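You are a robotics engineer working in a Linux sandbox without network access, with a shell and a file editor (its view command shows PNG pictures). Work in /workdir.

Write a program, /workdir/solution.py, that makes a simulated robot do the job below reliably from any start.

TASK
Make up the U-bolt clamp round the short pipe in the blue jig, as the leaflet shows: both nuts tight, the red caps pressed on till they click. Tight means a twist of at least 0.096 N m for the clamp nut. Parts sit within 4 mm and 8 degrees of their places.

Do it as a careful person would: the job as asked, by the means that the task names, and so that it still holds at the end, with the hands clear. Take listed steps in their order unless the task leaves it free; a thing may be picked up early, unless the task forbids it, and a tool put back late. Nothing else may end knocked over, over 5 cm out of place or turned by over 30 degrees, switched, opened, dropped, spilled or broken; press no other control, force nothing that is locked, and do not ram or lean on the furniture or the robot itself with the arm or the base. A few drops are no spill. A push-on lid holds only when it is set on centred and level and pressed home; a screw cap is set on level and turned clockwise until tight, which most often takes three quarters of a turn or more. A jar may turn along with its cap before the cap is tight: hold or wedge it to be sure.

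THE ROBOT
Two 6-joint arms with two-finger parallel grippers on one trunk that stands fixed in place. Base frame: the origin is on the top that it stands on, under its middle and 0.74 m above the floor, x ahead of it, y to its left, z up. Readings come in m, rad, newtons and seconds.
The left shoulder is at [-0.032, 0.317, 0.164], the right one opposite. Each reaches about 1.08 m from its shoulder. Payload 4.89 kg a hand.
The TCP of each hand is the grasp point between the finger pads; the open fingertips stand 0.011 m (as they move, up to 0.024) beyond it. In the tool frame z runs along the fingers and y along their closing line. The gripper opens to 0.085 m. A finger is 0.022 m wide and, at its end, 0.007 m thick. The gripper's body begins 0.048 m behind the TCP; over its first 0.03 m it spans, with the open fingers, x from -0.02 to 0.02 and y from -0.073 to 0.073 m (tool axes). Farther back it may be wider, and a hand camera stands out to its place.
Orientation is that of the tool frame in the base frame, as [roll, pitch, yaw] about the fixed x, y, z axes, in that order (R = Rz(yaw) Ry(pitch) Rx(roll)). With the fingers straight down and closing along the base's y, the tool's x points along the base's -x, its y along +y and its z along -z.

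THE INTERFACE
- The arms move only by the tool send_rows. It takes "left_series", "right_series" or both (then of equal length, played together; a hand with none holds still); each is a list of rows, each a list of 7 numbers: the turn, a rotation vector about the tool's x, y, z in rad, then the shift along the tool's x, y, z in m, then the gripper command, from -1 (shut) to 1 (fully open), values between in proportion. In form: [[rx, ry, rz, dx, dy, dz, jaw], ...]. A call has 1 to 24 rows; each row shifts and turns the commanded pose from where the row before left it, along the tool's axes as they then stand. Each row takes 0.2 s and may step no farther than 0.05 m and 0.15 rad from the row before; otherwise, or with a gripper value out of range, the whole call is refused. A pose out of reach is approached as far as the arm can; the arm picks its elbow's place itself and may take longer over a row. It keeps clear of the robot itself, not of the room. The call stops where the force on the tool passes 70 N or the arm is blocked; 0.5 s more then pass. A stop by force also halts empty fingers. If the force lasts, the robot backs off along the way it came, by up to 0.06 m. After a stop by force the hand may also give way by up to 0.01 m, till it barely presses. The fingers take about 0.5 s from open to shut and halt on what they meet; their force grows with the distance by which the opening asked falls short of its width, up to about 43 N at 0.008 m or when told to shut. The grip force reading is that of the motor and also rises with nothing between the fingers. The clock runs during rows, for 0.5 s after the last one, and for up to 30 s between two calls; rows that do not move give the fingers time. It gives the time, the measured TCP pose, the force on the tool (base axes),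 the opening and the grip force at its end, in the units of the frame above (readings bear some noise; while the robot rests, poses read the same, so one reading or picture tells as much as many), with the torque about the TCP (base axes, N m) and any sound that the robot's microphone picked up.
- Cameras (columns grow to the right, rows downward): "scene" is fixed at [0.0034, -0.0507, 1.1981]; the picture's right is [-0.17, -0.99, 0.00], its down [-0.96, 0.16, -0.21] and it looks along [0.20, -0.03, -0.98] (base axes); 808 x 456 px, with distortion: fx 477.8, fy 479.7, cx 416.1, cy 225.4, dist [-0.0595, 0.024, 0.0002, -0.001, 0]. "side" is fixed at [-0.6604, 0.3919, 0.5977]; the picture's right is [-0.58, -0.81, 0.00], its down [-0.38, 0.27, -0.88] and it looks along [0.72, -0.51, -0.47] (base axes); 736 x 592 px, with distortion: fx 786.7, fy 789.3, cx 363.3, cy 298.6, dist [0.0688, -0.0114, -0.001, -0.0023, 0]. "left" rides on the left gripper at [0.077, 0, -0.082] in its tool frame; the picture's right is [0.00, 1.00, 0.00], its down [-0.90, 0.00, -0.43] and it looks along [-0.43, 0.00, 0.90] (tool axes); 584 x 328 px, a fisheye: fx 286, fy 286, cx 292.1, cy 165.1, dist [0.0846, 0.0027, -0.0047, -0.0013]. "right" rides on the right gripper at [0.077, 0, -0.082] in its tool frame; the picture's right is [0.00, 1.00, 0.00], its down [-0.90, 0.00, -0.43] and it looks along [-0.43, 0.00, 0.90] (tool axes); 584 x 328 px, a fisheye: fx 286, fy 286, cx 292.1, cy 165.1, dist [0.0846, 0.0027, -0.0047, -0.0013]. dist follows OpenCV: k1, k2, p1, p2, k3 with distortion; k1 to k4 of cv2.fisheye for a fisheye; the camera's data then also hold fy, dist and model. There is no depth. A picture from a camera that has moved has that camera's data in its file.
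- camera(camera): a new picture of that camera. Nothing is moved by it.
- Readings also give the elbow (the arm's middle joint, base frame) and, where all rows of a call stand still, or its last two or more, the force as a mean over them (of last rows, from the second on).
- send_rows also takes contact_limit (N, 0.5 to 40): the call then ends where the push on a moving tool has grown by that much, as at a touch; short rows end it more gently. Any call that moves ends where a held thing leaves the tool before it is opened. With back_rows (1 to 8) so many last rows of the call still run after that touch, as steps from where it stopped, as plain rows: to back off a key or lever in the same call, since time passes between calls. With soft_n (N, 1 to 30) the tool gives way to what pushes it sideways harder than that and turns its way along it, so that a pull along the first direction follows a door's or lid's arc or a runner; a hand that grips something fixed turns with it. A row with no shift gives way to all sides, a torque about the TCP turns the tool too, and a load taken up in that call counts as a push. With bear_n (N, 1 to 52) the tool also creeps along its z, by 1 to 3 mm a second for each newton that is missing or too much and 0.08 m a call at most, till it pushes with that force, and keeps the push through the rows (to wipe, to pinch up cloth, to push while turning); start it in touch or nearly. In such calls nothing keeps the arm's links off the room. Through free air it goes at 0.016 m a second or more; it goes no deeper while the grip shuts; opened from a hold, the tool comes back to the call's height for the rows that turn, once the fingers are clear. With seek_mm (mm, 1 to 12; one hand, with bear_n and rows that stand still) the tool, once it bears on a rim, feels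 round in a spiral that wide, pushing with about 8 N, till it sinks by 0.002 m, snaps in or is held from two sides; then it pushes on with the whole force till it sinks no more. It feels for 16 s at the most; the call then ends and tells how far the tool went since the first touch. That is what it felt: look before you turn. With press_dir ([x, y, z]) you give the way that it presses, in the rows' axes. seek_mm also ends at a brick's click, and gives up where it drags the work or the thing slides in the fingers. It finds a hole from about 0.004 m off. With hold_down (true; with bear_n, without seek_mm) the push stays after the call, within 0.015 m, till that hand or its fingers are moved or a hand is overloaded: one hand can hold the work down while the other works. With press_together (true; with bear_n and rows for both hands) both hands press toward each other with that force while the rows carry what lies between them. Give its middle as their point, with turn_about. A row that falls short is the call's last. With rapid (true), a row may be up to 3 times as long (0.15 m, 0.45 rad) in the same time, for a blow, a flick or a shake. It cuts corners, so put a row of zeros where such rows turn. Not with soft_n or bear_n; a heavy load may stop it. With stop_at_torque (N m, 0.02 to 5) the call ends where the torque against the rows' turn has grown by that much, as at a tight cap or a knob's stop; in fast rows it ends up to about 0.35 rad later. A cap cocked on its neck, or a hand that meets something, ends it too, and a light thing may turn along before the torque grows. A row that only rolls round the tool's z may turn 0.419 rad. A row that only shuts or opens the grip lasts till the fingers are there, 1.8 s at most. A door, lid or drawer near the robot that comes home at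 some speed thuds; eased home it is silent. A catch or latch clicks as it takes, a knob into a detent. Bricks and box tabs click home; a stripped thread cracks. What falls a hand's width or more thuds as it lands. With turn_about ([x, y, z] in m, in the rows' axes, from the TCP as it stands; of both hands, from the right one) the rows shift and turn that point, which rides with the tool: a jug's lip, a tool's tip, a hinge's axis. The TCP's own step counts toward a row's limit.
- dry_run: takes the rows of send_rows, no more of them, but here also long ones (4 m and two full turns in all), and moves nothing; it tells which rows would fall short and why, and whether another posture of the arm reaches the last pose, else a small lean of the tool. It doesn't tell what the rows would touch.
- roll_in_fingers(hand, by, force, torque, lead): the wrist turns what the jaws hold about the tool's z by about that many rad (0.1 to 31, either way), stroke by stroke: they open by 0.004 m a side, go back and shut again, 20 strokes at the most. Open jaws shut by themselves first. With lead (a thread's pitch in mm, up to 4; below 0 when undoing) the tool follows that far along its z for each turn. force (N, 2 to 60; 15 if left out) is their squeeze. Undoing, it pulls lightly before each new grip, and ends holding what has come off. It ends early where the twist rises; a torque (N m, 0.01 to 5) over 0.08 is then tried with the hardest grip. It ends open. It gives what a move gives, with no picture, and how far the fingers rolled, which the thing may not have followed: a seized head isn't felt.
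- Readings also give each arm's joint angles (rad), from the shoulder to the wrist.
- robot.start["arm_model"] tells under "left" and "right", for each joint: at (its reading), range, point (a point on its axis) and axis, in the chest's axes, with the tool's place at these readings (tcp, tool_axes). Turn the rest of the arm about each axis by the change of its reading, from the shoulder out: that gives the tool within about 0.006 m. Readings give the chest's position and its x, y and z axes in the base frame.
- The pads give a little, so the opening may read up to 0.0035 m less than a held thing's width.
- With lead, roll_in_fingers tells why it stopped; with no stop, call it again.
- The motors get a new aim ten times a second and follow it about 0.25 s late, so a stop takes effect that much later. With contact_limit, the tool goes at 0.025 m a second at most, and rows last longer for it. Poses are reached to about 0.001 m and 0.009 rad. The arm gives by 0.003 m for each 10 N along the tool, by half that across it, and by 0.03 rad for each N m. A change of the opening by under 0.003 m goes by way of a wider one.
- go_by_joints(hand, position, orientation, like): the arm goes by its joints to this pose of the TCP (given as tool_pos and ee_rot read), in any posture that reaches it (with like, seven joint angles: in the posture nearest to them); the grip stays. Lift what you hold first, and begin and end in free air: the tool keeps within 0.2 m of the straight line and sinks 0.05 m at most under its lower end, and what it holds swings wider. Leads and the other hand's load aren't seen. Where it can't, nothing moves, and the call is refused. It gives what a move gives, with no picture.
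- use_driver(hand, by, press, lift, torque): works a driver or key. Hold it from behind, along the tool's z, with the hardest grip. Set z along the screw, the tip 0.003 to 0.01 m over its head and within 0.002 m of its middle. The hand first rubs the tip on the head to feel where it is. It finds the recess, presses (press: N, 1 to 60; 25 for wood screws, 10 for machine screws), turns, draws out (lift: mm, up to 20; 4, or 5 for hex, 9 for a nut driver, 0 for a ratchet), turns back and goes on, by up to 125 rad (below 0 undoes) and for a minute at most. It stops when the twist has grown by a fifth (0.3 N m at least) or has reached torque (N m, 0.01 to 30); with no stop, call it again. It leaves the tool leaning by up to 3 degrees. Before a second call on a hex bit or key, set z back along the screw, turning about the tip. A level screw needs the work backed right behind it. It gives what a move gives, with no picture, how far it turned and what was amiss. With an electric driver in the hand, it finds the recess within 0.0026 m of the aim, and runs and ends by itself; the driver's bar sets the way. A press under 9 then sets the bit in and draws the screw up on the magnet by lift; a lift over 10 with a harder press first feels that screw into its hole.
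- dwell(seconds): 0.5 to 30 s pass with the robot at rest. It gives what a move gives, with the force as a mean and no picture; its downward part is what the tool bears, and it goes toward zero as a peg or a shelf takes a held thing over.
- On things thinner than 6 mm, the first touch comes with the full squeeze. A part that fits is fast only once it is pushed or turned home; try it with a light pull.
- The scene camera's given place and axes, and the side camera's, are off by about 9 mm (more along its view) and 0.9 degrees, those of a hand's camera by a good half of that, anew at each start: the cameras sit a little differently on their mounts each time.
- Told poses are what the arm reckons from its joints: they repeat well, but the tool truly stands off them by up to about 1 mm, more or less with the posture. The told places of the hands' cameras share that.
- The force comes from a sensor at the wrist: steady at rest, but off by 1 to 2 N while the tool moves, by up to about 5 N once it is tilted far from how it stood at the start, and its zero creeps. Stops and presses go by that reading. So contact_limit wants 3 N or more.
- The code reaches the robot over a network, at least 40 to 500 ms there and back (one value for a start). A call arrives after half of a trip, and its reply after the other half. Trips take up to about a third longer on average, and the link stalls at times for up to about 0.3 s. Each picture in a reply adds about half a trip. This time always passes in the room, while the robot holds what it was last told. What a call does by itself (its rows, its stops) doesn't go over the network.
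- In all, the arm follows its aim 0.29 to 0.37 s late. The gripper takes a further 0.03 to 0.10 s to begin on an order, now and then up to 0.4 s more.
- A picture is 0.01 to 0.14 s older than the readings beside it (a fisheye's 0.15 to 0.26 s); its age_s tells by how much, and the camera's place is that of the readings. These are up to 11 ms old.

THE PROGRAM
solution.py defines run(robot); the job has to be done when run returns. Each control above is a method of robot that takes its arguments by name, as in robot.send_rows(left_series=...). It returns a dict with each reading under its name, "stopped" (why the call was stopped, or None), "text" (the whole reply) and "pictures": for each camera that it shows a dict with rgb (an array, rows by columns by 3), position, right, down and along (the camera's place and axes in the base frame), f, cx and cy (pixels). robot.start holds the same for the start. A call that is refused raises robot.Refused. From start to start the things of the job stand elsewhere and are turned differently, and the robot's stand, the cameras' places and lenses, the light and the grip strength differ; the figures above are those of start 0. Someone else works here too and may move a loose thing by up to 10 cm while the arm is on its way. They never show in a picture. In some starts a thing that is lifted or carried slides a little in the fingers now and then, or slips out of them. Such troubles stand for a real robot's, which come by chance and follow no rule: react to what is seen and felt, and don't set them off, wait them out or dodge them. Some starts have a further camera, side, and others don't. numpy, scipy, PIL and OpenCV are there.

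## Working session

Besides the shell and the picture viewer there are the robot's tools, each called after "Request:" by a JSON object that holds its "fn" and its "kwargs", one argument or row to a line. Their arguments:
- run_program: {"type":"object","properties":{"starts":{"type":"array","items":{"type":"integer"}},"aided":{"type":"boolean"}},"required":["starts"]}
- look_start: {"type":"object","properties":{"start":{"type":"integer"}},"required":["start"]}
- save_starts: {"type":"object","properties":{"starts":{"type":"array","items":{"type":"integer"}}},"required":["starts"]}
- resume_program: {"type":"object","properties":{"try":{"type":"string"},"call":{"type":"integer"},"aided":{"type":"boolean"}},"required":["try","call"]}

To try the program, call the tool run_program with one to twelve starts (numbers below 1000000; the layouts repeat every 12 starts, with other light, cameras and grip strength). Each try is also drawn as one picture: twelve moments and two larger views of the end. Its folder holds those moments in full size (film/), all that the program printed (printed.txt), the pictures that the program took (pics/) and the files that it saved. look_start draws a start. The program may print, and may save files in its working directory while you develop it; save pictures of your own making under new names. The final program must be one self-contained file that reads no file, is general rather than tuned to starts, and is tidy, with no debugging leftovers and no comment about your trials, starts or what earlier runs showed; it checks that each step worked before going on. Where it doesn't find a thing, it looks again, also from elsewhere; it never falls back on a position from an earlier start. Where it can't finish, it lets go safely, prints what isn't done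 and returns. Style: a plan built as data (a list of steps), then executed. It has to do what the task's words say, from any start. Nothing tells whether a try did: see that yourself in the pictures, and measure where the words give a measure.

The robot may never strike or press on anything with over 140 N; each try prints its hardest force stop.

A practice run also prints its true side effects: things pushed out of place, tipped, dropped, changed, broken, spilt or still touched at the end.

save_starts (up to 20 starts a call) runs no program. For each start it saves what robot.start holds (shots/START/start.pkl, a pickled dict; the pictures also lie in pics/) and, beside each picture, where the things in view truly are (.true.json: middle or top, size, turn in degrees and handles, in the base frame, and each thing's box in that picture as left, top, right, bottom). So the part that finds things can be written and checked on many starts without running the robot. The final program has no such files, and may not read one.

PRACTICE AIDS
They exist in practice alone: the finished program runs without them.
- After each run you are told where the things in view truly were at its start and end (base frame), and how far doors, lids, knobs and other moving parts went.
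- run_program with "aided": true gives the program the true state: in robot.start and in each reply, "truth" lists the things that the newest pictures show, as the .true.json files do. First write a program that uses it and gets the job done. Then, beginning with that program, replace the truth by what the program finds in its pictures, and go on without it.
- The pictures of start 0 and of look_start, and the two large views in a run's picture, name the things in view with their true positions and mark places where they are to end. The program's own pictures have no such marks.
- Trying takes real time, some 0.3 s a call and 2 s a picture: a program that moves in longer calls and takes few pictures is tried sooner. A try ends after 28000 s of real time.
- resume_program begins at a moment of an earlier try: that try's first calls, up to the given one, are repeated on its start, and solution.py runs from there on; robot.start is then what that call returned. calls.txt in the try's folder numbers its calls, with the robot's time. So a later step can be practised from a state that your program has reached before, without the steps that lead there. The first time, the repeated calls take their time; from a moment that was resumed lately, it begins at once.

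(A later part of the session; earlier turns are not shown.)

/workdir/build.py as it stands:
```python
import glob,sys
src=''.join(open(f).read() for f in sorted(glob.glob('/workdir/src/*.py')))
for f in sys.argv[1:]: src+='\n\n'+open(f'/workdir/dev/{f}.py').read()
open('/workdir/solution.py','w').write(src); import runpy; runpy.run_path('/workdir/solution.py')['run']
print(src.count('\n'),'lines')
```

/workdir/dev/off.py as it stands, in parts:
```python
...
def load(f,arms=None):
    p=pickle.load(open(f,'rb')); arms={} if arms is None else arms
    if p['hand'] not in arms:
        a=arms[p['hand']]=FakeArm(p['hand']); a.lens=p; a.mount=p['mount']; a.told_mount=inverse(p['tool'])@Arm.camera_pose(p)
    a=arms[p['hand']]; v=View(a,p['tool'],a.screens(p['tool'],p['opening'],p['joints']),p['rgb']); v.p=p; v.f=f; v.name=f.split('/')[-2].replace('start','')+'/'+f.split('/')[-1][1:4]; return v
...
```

```bash
cd /workdir && python - <<'E'
import pickle,glob,numpy as np
np.set_printoptions(precision=4,suppress=True,linewidth=200)
for d in ['037_start38','036_start38','037_start47']:
    prev=None
    for f in sorted(glob.glob(f'runs/{d}/v*.pkl')):
        v=pickle.load(open(f,'rb'))
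        for t in v['truth'] or []:
            if 'leaflet' in t['name']:
                c=np.array(t.get('centre',t.get('top')))
                if prev is None or np.abs(c-prev).max()>0.0004:
                    print(d,f.split('/')[-1],v['hand'],v['tool'][:3,3],c,t.get('yaw'),t.get('tilt'))
                prev=c; last=f
                print('   seen',f.split('/')[-1],end='')
    print()
E
grep -v "keep\|scan" runs/037_start38/log.txt | head -130 | cut -c1-170
```

```text
037_start38 v010_search.pkl right [ 0.3595 -0.3006  0.3697] [ 0.484 -0.165  0.133] -94.0 0
   seen v010_search.pkl   seen v014_calibrate.pkl   seen v017_calibrate.pkl   seen v020_calibrate.pkl   seen v022_calibrate.pkl   seen v025_calibrate.pkl   seen v032_calibrate.pkl   seen v035_calibrate.pkl   seen v038_calibrate.pkl   seen v040_calibrate.pkl   seen v043_calibrate.pkl   seen v045_search.pkl   seen v049_search.pkl   seen v053_search.pkl   seen v065_pick_up.pkl   seen v067_pick_up.pkl   seen v080_search.pkl   seen v082_search.pkl   seen v085_search.pkl   seen v089_pick_up.pkl   seen v091_pick_up.pkl037_start38 v110_pick_up.pkl right [0.4162 0.16   0.15  ] [ 0.487 -0.164  0.133] -95.0 0
   seen v110_pick_up.pkl   seen v112_pick_up.pkl   seen v124_insert.pkl   seen v132_inspect.pkl   seen v149_put_down.pkl   seen v158_pick_up.pkl   seen v160_pick_up.pkl   seen v175_search.pkl   seen v177_search.pkl   seen v180_search.pkl   seen v186_pick_up.pkl   seen v188_pick_up.pkl   seen v199_insert.pkl   seen v210_inspect.pkl   seen v213_inspect.pkl   seen v218_pick_up.pkl   seen v220_pick_up.pkl   seen v235_search.pkl   seen v240_pick_up.pkl   seen v242_pick_up.pkl   seen v254_insert.pkl   seen v261_inspect.pkl
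036_start38 v010_search.pkl right [ 0.359  -0.3004  0.3703] [ 0.484 -0.165  0.133] -94.0 0
   seen v010_search.pkl   seen v014_calibrate.pkl   seen v017_calibrate.pkl   seen v020_calibrate.pkl   seen v022_calibrate.pkl   seen v025_calibrate.pkl   seen v032_calibrate.pkl   seen v035_calibrate.pkl   seen v038_calibrate.pkl   seen v040_calibrate.pkl   seen v043_calibrate.pkl   seen v046_search.pkl   seen v049_search.pkl   seen v052_search.pkl   seen v055_search.pkl   seen v065_search.pkl   seen v068_search.pkl   seen v071_search.pkl   seen v075_search.pkl   seen v078_search.pkl   seen v087_search.pkl   seen v097_search.pkl   seen v106_pick_up.pkl   seen v108_pick_up.pkl   seen v121_search.pkl   seen v123_search.pkl   seen v126_search.pkl   seen v130_pick_up.pkl   seen v132_pick_up.pkl036_start38 v149_pick_up.pkl right [0.416  0.1597 0.1503] [ 0.487 -0.164  0.133] -94.0 0
   seen v149_pick_up.pkl   seen v151_pick_up.pkl   seen v163_insert.pkl   seen v173_inspect.pkl   seen v182_search.pkl   seen v185_search.pkl   seen v187_search.pkl   seen v190_search.pkl   seen v193_search.pkl   seen v196_search.pkl   seen v205_search.pkl   seen v212_search.pkl   seen v215_search.pkl   seen v218_search.pkl   seen v221_search.pkl   seen v224_search.pkl   seen v234_search.pkl   seen v237_search.pkl   seen v240_search.pkl   seen v243_search.pkl   seen v246_search.pkl   seen v249_search.pkl   seen v252_search.pkl   seen v260_search.pkl   seen v267_search.pkl   seen v274_search.pkl   seen v277_search.pkl   seen v280_search.pkl   seen v291_search.pkl   seen v294_search.pkl   seen v296_search.pkl   seen v299_search.pkl   seen v302_search.pkl   seen v305_search.pkl   seen v314_search.pkl   seen v321_search.pkl   seen v324_search.pkl   seen v327_search.pkl   seen v330_search.pkl   seen v333_search.pkl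   seen v343_search.pkl   seen v346_search.pkl   seen v349_search.pkl   seen v352_search.pkl   seen v355_search.pkl   seen v358_search.pkl   seen v365_search.pkl   seen v368_search.pkl   seen v375_search.pkl   seen v383_search.pkl   seen v385_search.pkl
037_start47 v009_search.pkl right [ 0.3599 -0.3002  0.3692] [ 0.433 -0.065  0.133] -94.0 0
   seen v009_search.pkl   seen v013_calibrate.pkl   seen v016_calibrate.pkl   seen v019_calibrate.pkl   seen v021_calibrate.pkl   seen v024_calibrate.pkl   seen v031_calibrate.pkl   seen v034_calibrate.pkl   seen v037_calibrate.pkl   seen v039_calibrate.pkl   seen v042_calibrate.pkl   seen v045_search.pkl   seen v048_search.pkl   seen v051_search.pkl   seen v054_search.pkl   seen v058_search.pkl   seen v069_pick_up.pkl   seen v071_pick_up.pkl   seen v086_search.pkl   seen v088_search.pkl   seen v091_search.pkl   seen v093_search.pkl   seen v102_pick_up.pkl   seen v104_pick_up.pkl   seen v115_insert.pkl   seen v126_insert.pkl   seen v135_insert.pkl   seen v146_inspect.pkl   seen v167_put_down.pkl   seen v178_pick_up.pkl   seen v180_pick_up.pkl037_start47 v193_search.pkl right [ 0.2007 -0.0817  0.1997] [ 0.448 -0.068  0.133] -98.0 0
   seen v193_search.pkl   seen v196_search.pkl   seen v198_search.pkl   seen v201_search.pkl   seen v204_search.pkl   seen v207_search.pkl   seen v210_search.pkl   seen v213_search.pkl   seen v216_search.pkl   seen v220_search.pkl   seen v227_search.pkl   seen v230_search.pkl   seen v234_search.pkl   seen v239_pick_up.pkl   seen v241_pick_up.pkl   seen v251_put_down.pkl   seen v260_pick_up.pkl   seen v262_pick_up.pkl   seen v273_insert.pkl   seen v284_inspect.pkl   seen v290_pick_up.pkl   seen v292_pick_up.pkl   seen v305_search.pkl   seen v307_search.pkl   seen v309_search.pkl   seen v311_search.pkl   seen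 v313_search.pkl   seen v315_search.pkl   seen v317_search.pkl
STEP find the jig #2
#3 glide<rise<find_jig r 2.3 cpu0 [ 441.8 -458.   369.8] F [0.4, 0.3, -0.2] op 0.0853 0.1  
#4 glide<rise<find_jig l 3.9 cpu0 [384.9 -50.3 369.4] F [1.4, -0.7, -0.6] op 0.0853 0.1  
#6 follow<park<travel l 11.0 cpu1 [-89.7 172.8 708.6] F [-0.2, -0.5, -0.6] op 0.0853 0.0  
#7 follow<park<travel l 12.8 cpu1 [-124.1  154.9  694. ] F [0.9, -0.2, -0.8] op 0.0853 0.0  
#9 follow<travel<search r 15.4 cpu1 [ 359.5 -300.6  369.7] F [0.4, 0.0, 0.8] op 0.0041 0.0  
#10 look search<find_jig<carry_out
#12 follow<travel<calibrate r 27.8 cpu7 [ 162.5 -141.9  140.7] F [0.1, 0.5, 0.3] op 0.0853 0.0  
#13 follow<travel<calibrate r 29.0 cpu7 [ 162.6 -142.   140.8] F [0.3, 0.4, 0.2] op 0.0853 0.1  
#14 look calibrate<find_jig<carry_out
#16 follow<travel<calibrate r 33.5 cpu7 [248.7 -57.1 140. ] F [-0.1, -0.7, 0.3] op 0.0853 0.0  
#17 look calibrate<find_jig<carry_out
#19 follow<travel<calibrate r 38.1 cpu7 [ 213.6 -141.8  140.4] F [0.4, 0.0, 0.4] op 0.0853 0.1  
#20 look calibrate<find_jig<carry_out
#21 follow<travel<calibrate r 40.7 cpu7 [212.4 -21.8 139.7] F [0.3, 0.4, 0.4] op 0.0853 0.0  
#22 look calibrate<find_jig<carry_out
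#24 follow<travel<calibrate r 45.3 cpu7 [ 248.9 -107.7  139.5] F [0.1, 0.4, 0.2] op 0.0853 0.0  
#25 look calibrate<find_jig<carry_out
#27 follow<park<travel r 71.6 cpu27 [ -83.8 -184.7  519.5] F [0.6, 0.3, 0.2] op 0.0853 0.1  
#28 follow<park<travel r 74.4 cpu27 [-220.4 -303.5  701.3] F [-0.1, 0.5, 0.4] op 0.0853 0.0  
#30 follow<travel<calibrate l 80.8 cpu27 [ 203.3 -137.9  337.5] F [0.3, -0.5, -0.5] op 0.0853 0.0  
#31 follow<travel<calibrate l 83.2 cpu27 [ 162.5 -139.4  138.2] F [0.5, -1.0, -0.4] op 0.0853 0.0  
#32 look calibrate<find_jig<carry_out
#34 follow<travel<calibrate l 87.8 cpu27 [ 250.3 -105.4  140.2] F [0.1, -0.5, 0.1] op 0.0853 0.0  
#35 look calibrate<find_jig<carry_out
#37 follow<travel<calibrate l 92.3 cpu27 [215.  -19.9 140.1] F [1.1, -0.3, -0.3] op 0.0853 0.0  
#38 look calibrate<find_jig<carry_out
#39 follow<travel<calibrate l 94.9 cpu27 [ 215.1 -139.5  140.8] F [0.2, -0.6, -0.3] op 0.0853 0.0  
#40 look calibrate<find_jig<carry_out
#42 follow<travel<calibrate l 99.4 cpu27 [250.3 -54.5 139. ] F [0.4, -0.9, -0.2] op 0.0853 0.1  
#43 look calibrate<find_jig<carry_out
STEP find the parts #43
#44 follow<travel<search l 114.0 cpu39 [200.8 -79.7 200.5] F [1.4, 0.0, -0.1] op 0.0028 0.1  
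#45 look search<find_parts<carry_out
#47 follow<travel<search l 122.6 cpu41 [200.4  20.1 200.1] F [-0.2, -1.0, 0.6] op 0.0028 0.1  
#48 follow<travel<search l 123.8 cpu41 [200.4  20.  200. ] F [-0.5, -0.4, 0.1] op 0.0028 0.0  
#49 look search<find_parts<carry_out
#51 follow<travel<search l 132.7 cpu44 [ 200.  -279.5  200.8] F [1.6, 0.0, -0.7] op 0.0028 0.1  
#52 follow<travel<search l 133.9 cpu44 [ 200.  -279.6  200.8] F [1.3, 0.1, -0.7] op 0.0028 0.0  
#53 look search<find_parts<carry_out
#55 follow<park<travel l 141.8 cpu45 [-44.1 170.5 721.6] F [1.4, -1.0, -0.1] op 0.0028 0.1  
#56 follow<park<travel l 145.1 cpu45 [-125.7  155.3  694.5] F [1.2, 0.0, -0.3] op 0.0028 0.1  
#58 follow<travel<search r 151.5 cpu45 [150.1  95.6 613.5] F [-0.1, -0.2, 1.0] op 0.0048 0.1  
#59 follow<travel<search r 155.3 cpu45 [197.2 320.1 196.9] F [-0.2, -0.3, -0.1] op 0.0048 0.0  
#60 look search<find_parts<carry_out
STEP stand the U-bolt in the jig #60
#61 jaws<may_descend<choose_grasp r 158.5 cpu46 [197.3 320.1 197. ] F [-0.6, -0.1, -0.2] op 0.0853 0.0  
GRASP U-bolt right 0 plain roomy [166.  91.  88.] [-0.  0. -1.]
#64 follow<travel<pick_up r 162.8 cpu46 [167.1  90.9 162.2] F [0.0, 0.3, 0.6] op 0.0853 0.1  
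#65 look pick_up<pick_up<pick_up
#66 feel<pick_up<pick_up r 166.5 cpu46 [166.2  91.  132.5] F [-0.1, -0.3, 0.8] op 0.0853 0.1  
#67 look pick_up<pick_up<pick_up
#68 feel<pick_up<pick_up r 168.8 cpu46 [167.6  90.3 132.8] F [-0.2, 0.0, -0.1] op 0.0853 0.0  
    AIM [166.9  90.4 127.8]
#69 glide<settle<settle r 170.2 cpu46 [167.5  90.4 127.8] F [-0.1, -0.3, 1.0] op 0.0853 0.0  
#70 glide<settle<settle r 171.6 cpu46 [166.7  90.4 127.9] F [-0.4, 0.1, 0.9] op 0.0853 0.0  
#71 feel<pick_up<pick_up r 175.1 cpu46 [166.7  90.9  88.2] F [0.2, 0.4, 0.6] op 0.0853 0.0  
#72 jaws<close_on<pick_up r 176.5 cpu46 [166.7  90.7  88.5] F [0.5, -0.3, 1.3] op 0.0676 30.7  
#73 glide<pick_up<pick_up r 178.5 cpu46 [166.7  90.3 108.2] F [-0.2, 0.5, -1.8] op 0.0676 30.8  
#74 glide<rise<pick_up r 180.3 cpu46 [167.1  90.8 165.6] F [-0.2, 0.4, -1.4] op 0.0676 30.9  
#76 follow<travel<insert r 182.5 cpu46 [192.2 -47.4 171.7] F [0.1, 0.4, 0.5] op 0.0769 0.1  
DROP U-bolt [ -4. 100. 174.]
#77 follow<travel<insert r 183.9 cpu46 [192.2 -47.3 171.5] F [-0.1, 0.6, 0.6] op 0.0568 0.0  
SETBACK the U-bolt slipped out of the fingers
#79 follow<travel<search r 189.5 cpu48 [199.7 -80.1 200.3] F [0.3, 0.5, 1.6] op 0.0048 0.0  
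#80 look search<fetch<mount
#81 follow<travel<search r 201.1 cpu57 [ 300.7 -179.7  200. ] F [-0.2, 0.6, 1.2] op 0.0048 0.1  
#82 look search<fetch<mount
#84 follow<travel<search r 215.3 cpu67 [300.9 -79.9 200.2] F [-0.3, 0.0, 1.2] op 0.0048 0.1  
#85 look search<fetch<mount
#86 jaws<may_descend<choose_grasp r 237.9 cpu87 [300.8 -79.9 200.3] F [0.0, -0.4, 1.6] op 0.0288 0.1  
GRASP U-bolt right (0, 28, 44) relay roomy [268.  29.  25.] [ 0.  0. -1.]
#88 follow<travel<pick_up r 240.3 cpu87 [267.8  30.3 150.5] F [-0.5, -0.2, 0.5] op 0.0288 0.0  
#89 look pick_up<pick_up<pick_up
#90 feel<pick_up<pick_up r 247.5 cpu88 [268.1  27.8  70.4] F [0.2, 0.5, 1.4] op 0.0288 0.0  
#91 look pick_up<pick_up<pick_up
#92 feel<pick_up<pick_up r 250.5 cpu90 [268.1  27.8  70.5] F [0.2, 0.2, 1.0] op 0.0288 0.1  
    AIM [268.3  29.3  65. ]
#93 glide<settle<settle r 252.0 cpu90 [268.3  28.   65.4] F [0.2, -0.1, 1.0] op 0.0288 0.1  
#94 glide<settle<settle r 253.4 cpu90 [268.3  28.8  65.3] F [0.1, -0.1, 1.1] op 0.0288 0.1  
#95 glide<settle<settle r 254.8 cpu90 [268.2  29.7  65.4] F [0.3, -0.4, 0.7] op 0.0288 0.0  
#96 feel<pick_up<pick_up r 258.1 cpu90 [268.5  29.9  25. ] F [-0.1, 0.3, 0.6] op 0.0288 0.0  
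#97 jaws<close_on<pick_up r 259.6 cpu90 [268.6  30.1  25.2] F [0.4, 0.6, 0.6] op 0.012 31.6  
#98 glide<pick_up<pick_up r 261.6 cpu90 [268.2  29.6  44.8] F [-0.2, 0.3, -2.0] op 0.012 32.0  
#99 glide<rise<pick_up r 263.3 cpu90 [267.9  29.  109.2] F [0.0, 0.0, -1.7] op 0.012 31.8  
#101 follow<travel<put_down r 269.5 cpu90 [459.7 167.1 109.9] F [-0.1, 0.8, -1.1] op 0.012 31.6  
#102 feel<put_down<fetch r 274.5 cpu90 [461.1 166.7  37.8] F [-0.2, 0.1, -1.0] op 0.012 31.4  
#103 feel<lower<lower r 276.8 cpu90 [461.5 166.3  25.3] F [-0.4, 0.2, -0.5] op 0.012 31.5 TOUCH 
    LOWER U-bolt left 0.0
#104 jaws<release<put_down r 278.2 cpu90 [461.6 166.3  25.1] F [-0.3, 0.2, 1.4] op 0.0239 0.0  
#105 glide<rise<put_down r 280.4 cpu90 [461.  166.6 149.7] F [-0.3, 0.5, 0.1] op 0.0244 0.1  
#106 jaws<may_descend<choose_grasp r 282.1 cpu90 [461.1 166.6 149.5] F [-0.2, 0.2, 0.2] op 0.0853 0.0  
GRASP U-bolt right 0 plain roomy [417. 159.  20.] [ 0.61 -0.35 -0.71]
#109 follow<travel<pick_up r 285.5 cpu90 [416.2 160.  150. ] F [-1.1, -0.2, -2.3] op 0.0853 0.1  
#110 look pick_up<pick_up<pick_up
#111 feel<pick_up<pick_up r 291.6 cpu90 [417.3 159.2  65.1] F [-1.3, -0.3, -1.9] op 0.0853 0.2  
#112 look pick_up<pick_up<pick_up
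#113 feel<pick_up<pick_up r 294.5 cpu91 [418.3 158.2  64.9] F [-1.1, -0.1, -2.1] op 0.0853 0.1  
    AIM [417.4 158.6  60.2]
#114 glide<settle<settle r 295.9 cpu91 [418.3 158.1  59.7] F [-1.0, 0.0, -2.1] op 0.0853 0.0  
#115 glide<settle<settle r 297.3 cpu91 [417.4 159.1  59.7] F [-1.1, -0.1, -1.5] op 0.0853 0.0  
#116 glide<settle<settle r 298.7 cpu91 [417.5 159.1  59.7] F [-1.1, -0.4, -2.0] op 0.0853 0.0  
#117 glide<settle<settle r 300.1 cpu91 [417.4 158.1  60.6] F [-1.2, -0.1, -1.9] op 0.0853 0.0  
#118 feel<pick_up<pick_up r 303.5 cpu91 [417.5 158.5  20.5] F [-0.8, -0.1, -1.3] op 0.0853 0.0  
#119 jaws<close_on<pick_up r 304.9 cpu91 [417.3 158.6  21. ] F [-1.1, -0.5, -0.4] op 0.0676 31.3  
#120 glide<pick_up<pick_up r 306.9 cpu91 [417.4 158.   39.7] F [-0.7, -0.4, -4.4] op 0.0676 31.3  
#121 glide<rise<pick_up r 308.7 cpu91 [417.7 158.2 104.7] F [-1.2, -0.3, -4.4] op 0.0676 30.6  
#123 follow<travel<insert r 314.4 cpu91 [205.7 -80.  162.5] F [-0.3, 0.8, 1.3] op 0.0676 30.9  
#124 look insert<mount<carry_out
    FIT measure_grip v124 U-bolt 0.54 d [-13.6  -1.3  11.2] [ -0.2 -12.8  -1.7] true-fit [ 0.7  0.5 -0.5] tilt 13
    GRIP U-bolt est [-5.9 -0.7  5. ] true-est [0.1 0.5 0.1] tilt 13 yaw 0 toolx [ 0.7 -0. ]
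#125 glide<insert<mount r 317.1 cpu91 [203.7 -80.4 166. ] F [-0.3, 0.3, 0.5] op 0.0676 31.6  
    AIM [204.  -80.1 148.1]
#126 glide<settle<settle r 318.4 cpu91 [203.7 -80.3 147.9] F [-0.6, 0.4, 0.6] op 0.0676 31.3  
#127 feel<lower<lower r 323.7 cpu92 [203.8 -80.1  90.2] F [-0.9, 0.6, 3.5] op 0.0676 31.0 TOUCH 
    LOWER U-bolt left 1.0
#128 jaws<release<insert r 325.1 cpu92 [203.8 -80.1  90.1] F [-0.3, 0.2, 3.0] op 0.0808 0.1  
#129 glide<rise<insert r 327.0 cpu92 [203.6 -80.6 150.1] F [-0.4, 0.2, 2.0] op 0.0808 0.0  
#131 follow<travel<inspect r 331.2 cpu92 [250.3 -55.2 140.1] F [-0.5, 0.2, 0.5] op 0.0848 0.1  
#132 look inspect<mount<carry_out
    FIT inspect v132 U-bolt 0.69 d [ 0.1 -0.1 -0.2] [ 0.   0.  -0.7] true-fit [-0.3 -0.2  1.1] tilt 0
    TRUE u-bolt[0, 0, 52]t0
STEP lay the pipe between its legs #132
#133 jaws<may_descend<choose_grasp r 333.5 cpu92 [250.3 -55.2 140. ] F [-0.2, 0.4, 0.7] op 0.0588 0.0  
GRASP pipe right 0 relay roomy [82. 83. 33.] [ 0.01 -0.38 -0.92]
#136 follow<travel<pick_up r 336.9 cpu92 [ 82.1  82.5 150.3] F [-0.4, -0.2, -0.7] op 0.0588 0.2  
#137 look pick_up<pick_up<pick_up
#138 feel<pick_up<pick_up r 342.6 cpu92 [82.5 83.7 78. ] F [-0.7, -0.1, -0.2] op 0.0588 0.1  
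#139 look pick_up<pick_up<pick_up
#140 feel<pick_up<pick_up r 344.7 cpu92 [81.2 83.7 77.9] F [-0.5, -0.3, -0.4] op 0.0588 0.1  
```

```bash
cd /workdir; grep -v "keep\|scan" runs/037_start47/log.txt | awk '/^#17[0-9]/{p=1} p{print} /^#196/{exit}' | cut -c1-170; echo; grep -v "keep\|scan" runs/036_start38/log.txt | awk '/^#13[0-9]/{p=1} p{print} /^#150/{exit}' | cut -c1-170; ls runs/037_start38 | head -50; cat dev/drops.py
```

```text
#170 feel<lower<lower r 424.2 cpu105 [123.5 225.5  33.7] F [-0.1, -0.4, -2.5] op 0.0422 27.6 TOUCH 
    LOWER pipe left 0.0
#171 jaws<release<put_down r 425.7 cpu105 [123.5 225.6  33.8] F [-0.1, -0.1, -0.7] op 0.0543 0.1  
#172 glide<rise<put_down r 427.9 cpu105 [123.4 225.2 150.1] F [0.1, 0.2, -0.7] op 0.0543 0.0  
#173 jaws<may_descend<choose_grasp r 429.5 cpu105 [123.5 225.3 150. ] F [-0.2, -0.2, -0.7] op 0.0597 0.1  
GRASP pipe right 0 plain roomy [ 98. 182.  34.] [ 0. -0. -1.]
#176 follow<travel<pick_up r 436.1 cpu105 [ 98.6 182.6 149.5] F [0.1, 0.4, 0.3] op 0.0597 0.1  
#177 follow<travel<pick_up r 437.3 cpu105 [ 98.5 182.6 149.4] F [0.1, 0.4, 0.4] op 0.0597 0.0  
#178 look pick_up<pick_up<pick_up
#179 feel<pick_up<pick_up r 442.9 cpu105 [ 96.3 179.   79.6] F [0.0, 0.7, 0.4] op 0.0597 0.1  
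#180 look pick_up<pick_up<pick_up
#181 feel<pick_up<pick_up r 445.1 cpu106 [ 96.4 179.   79.5] F [0.0, 0.4, 0.2] op 0.0597 0.0  
    AIM [ 97.1 179.9  74.1]
#182 glide<settle<settle r 446.5 cpu106 [ 97.2 179.1  74.5] F [-0.2, 0.2, 0.2] op 0.0597 0.1  
#183 glide<settle<settle r 447.9 cpu106 [ 97.  180.2  74.3] F [0.2, 0.2, 0.4] op 0.0597 0.0  
#184 feel<pick_up<pick_up r 451.2 cpu106 [ 97.  180.3  34.5] F [0.1, 0.2, 0.4] op 0.0597 0.0  
#185 jaws<close_on<pick_up r 452.6 cpu106 [ 97.  180.2  34.7] F [0.3, -0.5, 0.4] op 0.0422 28.2  
#186 glide<pick_up<pick_up r 454.6 cpu106 [ 97.  179.7  54.3] F [-0.1, 0.0, -2.7] op 0.0422 28.0  
#187 glide<rise<pick_up r 456.8 cpu106 [ 96.7 179.4 157.1] F [0.1, 0.4, -2.5] op 0.0422 27.5  
#189 follow<travel<insert r 460.0 cpu106 [ 160.8 -109.5  155.8] F [0.3, 0.1, 0.3] op 0.0505 0.0  {'heard': 'thud'}
DROP pipe [-24.  29. 175.]
#190 follow<travel<insert r 461.4 cpu106 [ 160.8 -109.5  155.7] F [0.4, 0.3, 0.4] op 0.0315 0.1  
SETBACK the pipe slipped out of the fingers
#192 follow<travel<search r 467.0 cpu107 [200.7 -81.7 199.7] F [0.1, 0.4, 0.7] op 0.003 0.0  
#193 look search<fetch<mount
#195 follow<travel<search r 472.7 cpu108 [200.1 -80.3 200.4] F [0.7, 0.9, 0.2] op 0.003 0.0  
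#196 look search<fetch<mount

#130 look pick_up<pick_up<pick_up
#131 feel<pick_up<pick_up r 390.1 cpu157 [277.   20.2  70.8] F [0.1, 0.1, 0.8] op 0.0288 0.1  
#132 look pick_up<pick_up<pick_up
#133 feel<pick_up<pick_up r 392.8 cpu157 [278.   20.2  70.7] F [-0.3, 0.1, 0.7] op 0.0288 0.1  
    AIM [277.7  19.8  65. ]
#134 glide<settle<settle r 394.3 cpu157 [278.1  19.9  65.4] F [0.2, 0.0, 1.0] op 0.0288 0.0  
#135 feel<pick_up<pick_up r 397.7 cpu157 [277.6  20.   26.3] F [-0.5, -0.1, 1.2] op 0.0288 0.1  
#136 jaws<close_on<pick_up r 399.1 cpu157 [277.5  20.1  26.5] F [-1.3, -0.2, 1.5] op 0.0125 31.3  
#137 glide<pick_up<pick_up r 401.0 cpu157 [277.2  19.8  46.1] F [0.3, -0.1, -1.4] op 0.0125 31.8  
#138 glide<rise<pick_up r 402.8 cpu158 [277.3  19.4 111.3] F [0.1, 0.1, -1.3] op 0.0125 31.5  
#140 follow<travel<put_down r 409.3 cpu158 [460.8 166.1 110.8] F [0.0, -0.1, -0.7] op 0.0125 31.6  
#141 feel<put_down<fetch r 414.3 cpu158 [461.1 167.   38.4] F [0.2, 0.0, -0.6] op 0.0125 31.6  
#142 feel<lower<lower r 416.7 cpu158 [461.  166.9  26.3] F [-0.3, -0.2, -0.8] op 0.0125 32.5 TOUCH 
    LOWER U-bolt left -0.2
#143 jaws<release<put_down r 418.1 cpu158 [461.1 167.   26.3] F [-0.3, -0.2, 1.3] op 0.0244 0.0  
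#144 glide<rise<put_down r 420.3 cpu158 [460.9 167.  149.8] F [0.2, 0.0, 0.2] op 0.0244 0.1  
#145 jaws<may_descend<choose_grasp r 422.0 cpu158 [460.9 167.1 149.6] F [0.0, -0.1, 0.0] op 0.0853 0.0  
GRASP U-bolt right 0 plain roomy [417. 160.  20.] [ 0.61 -0.35 -0.71]
#148 follow<travel<pick_up r 425.5 cpu158 [416.  159.7 150.3] F [0.0, -0.5, -2.3] op 0.0853 0.0  
#149 look pick_up<pick_up<pick_up
#150 feel<pick_up<pick_up r 431.7 cpu158 [418.1 159.3  64.4] F [-0.9, -0.3, -1.5] op 0.0853 0.0  
cal.pkl
calls.txt
film
film.png
log.txt
pics
printed.txt
solution.py
v010_search.pkl
v014_calibrate.pkl
v017_calibrate.pkl
v020_calibrate.pkl
v022_calibrate.pkl
v025_calibrate.pkl
v032_calibrate.pkl
v035_calibrate.pkl
v038_calibrate.pkl
v040_calibrate.pkl
v043_calibrate.pkl
v045_search.pkl
v049_search.pkl
v053_search.pkl
v060_search.pkl
v065_pick_up.pkl
v067_pick_up.pkl
v080_search.pkl
v082_search.pkl
v085_search.pkl
v089_pick_up.pkl
v091_pick_up.pkl
v110_pick_up.pkl
v112_pick_up.pkl
v124_insert.pkl
v132_inspect.pkl
v137_pick_up.pkl
v139_pick_up.pkl
v149_put_down.pkl
v158_pick_up.pkl
v160_pick_up.pkl
v175_search.pkl
v177_search.pkl
v180_search.pkl
v186_pick_up.pkl
v188_pick_up.pkl
v199_insert.pkl
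v210_inspect.pkl
v213_inspect.pkl
v218_pick_up.pkl
v220_pick_up.pkl
v235_search.pkl
# development only: lets each part fall once on its way, to practise the recovery
Dev.drop=None; Dev.armed=False; Dev.rng=np.random.default_rng(int(os.getcwd().split('/')[-1].replace('_start','')) if '_start' in os.getcwd() else 0)
_send=Arm.send
def send(s,poses,**o):
    if s.load and Dev.drop is not None and not o:
        prev=s.aim
        for i,p in enumerate(poses):
            Dev.drop-=length((p[:3,3]-prev[:3,3])[:2]); prev=p
            if Dev.drop<0 and i<21:
                Dev.drop=None; part=poses[:i+3]; rows=rows_between(s.aim,part,s.opening)
                for r in rows[i:]: r[6]=min(1,2*(s.grasp.width+.008)/.085-1)
                s.call('send_rows',**{f'{s.hand}_series':rows}); s.aim=s.tool
                log('DROP',s.load.kind.name,((p[:3,3]-s.jig[:3,3])*1000).round())
                return _send(s,[s.aim])
    return _send(s,poses,**o)
Arm.send=send
_carry2=carry_out
def carry_out(b,step):
    Dev.drop=None; Dev.armed=step.action is mount and step.kind.name in DROPPED
    return _carry2(b,step)
_pick2=pick_up
def pick_up(g):
    if Dev.armed and g.final: Dev.armed=False; Dev.drop=Dev.rng.uniform(.1,.9)*length((g.tool-g.arm.jig)[:2,3])
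    return _pick2(g)
DROPPED='U-bolt pipe saddle'
```

```bash
cd /workdir && python - <<'E'
import pickle,glob,numpy as np
np.set_printoptions(precision=4,suppress=True,linewidth=200)
for f in ['037_start38/v091_pick_up','037_start47/v180_pick_up']:
    v=pickle.load(open(f'runs/{f}.pkl','rb'))
    print([t for t in v['truth'] if 'leaflet' in t['name']])
    for n,p in v['things']:
        print(n,p[:3,3],np.degrees(np.arctan2(p[1,0],p[0,0])).round(1))
E
sed -n 99,110p runs/037_start38/calls.txt | cut -c1-300
```

```text
[{'name': 'leaflet', 'centre': [0.484, -0.165, 0.133], 'size': [0.42, 0.193, 0.265], 'yaw': -94.0, 'tilt': 0, 'foot_top_z': [0.0, 0.265]}]
leaflet [ 0.3845 -0.1581  0.    ] -3.6
jig [ 0.1905 -0.0798  0.    ] -0.1
washer board [ 0.2291 -0.2919  0.    ] -8.9
washer [ 0.2335 -0.2635  0.026 ] -9.0
washer [ 0.225  -0.3187  0.026 ] -9.0
nut [ 0.0827 -0.1129  0.    ] 5.6
nut [ 0.3408 -0.1418  0.    ] 48.2
holder [0.1667 0.0911 0.    ] 2.8
saddle [0.305  0.1459 0.    ] 31.2
pipe [ 0.0834  0.0485 -0.    ] -88.2
cap [ 0.3075 -0.3232  0.    ] -15.0
cap [ 0.3209 -0.3879  0.    ] -15.0
pipe rest [0.1999 0.242  0.    ] 0.2
U-bolt [0.2219 0.0523 0.006 ] 6.3
[{'name': 'leaflet', 'centre': [0.433, -0.065, 0.133], 'size': [0.42, 0.193, 0.265], 'yaw': -94.0, 'tilt': 0, 'foot_top_z': [0.0, 0.265]}]
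leaflet [ 0.327  -0.0637  0.    ] -3.6
jig [ 0.1903 -0.0804  0.    ] -0.1
washer board [ 0.1052 -0.2664  0.    ] 38.7
washer [ 0.1227 -0.2873  0.026 ] 38.8
cap [ 0.0812 -0.0893  0.    ] -15.0
nut [ 0.0782 -0.1292  0.    ] 50.4
nut [ 0.277  -0.1625  0.    ] -32.4
holder [0.1725 0.1119 0.    ] -28.8
washer [ 0.0875 -0.2439  0.026 ] 38.6
pipe rest [0.2009 0.2402 0.    ] -0.3
saddle [0.3292 0.2872 0.    ] 5.5
cap [ 0.2349 -0.4058  0.    ] -15.0
pipe [ 0.1114  0.2047 -0.    ] -120.2
99 263.3 s send_rows
100 263.9 s dry_run
101 269.5 s send_rows
102 274.5 s send_rows
103 276.8 s send_rows
104 278.2 s send_rows
105 280.4 s send_rows
106 282.1 s send_rows
107 282.5 s dry_run
108 282.9 s dry_run
109 285.5 s send_rows
110 285.8 s camera
```

```bash
cd /workdir && python build.py harness
```

```text
1911 lines
```

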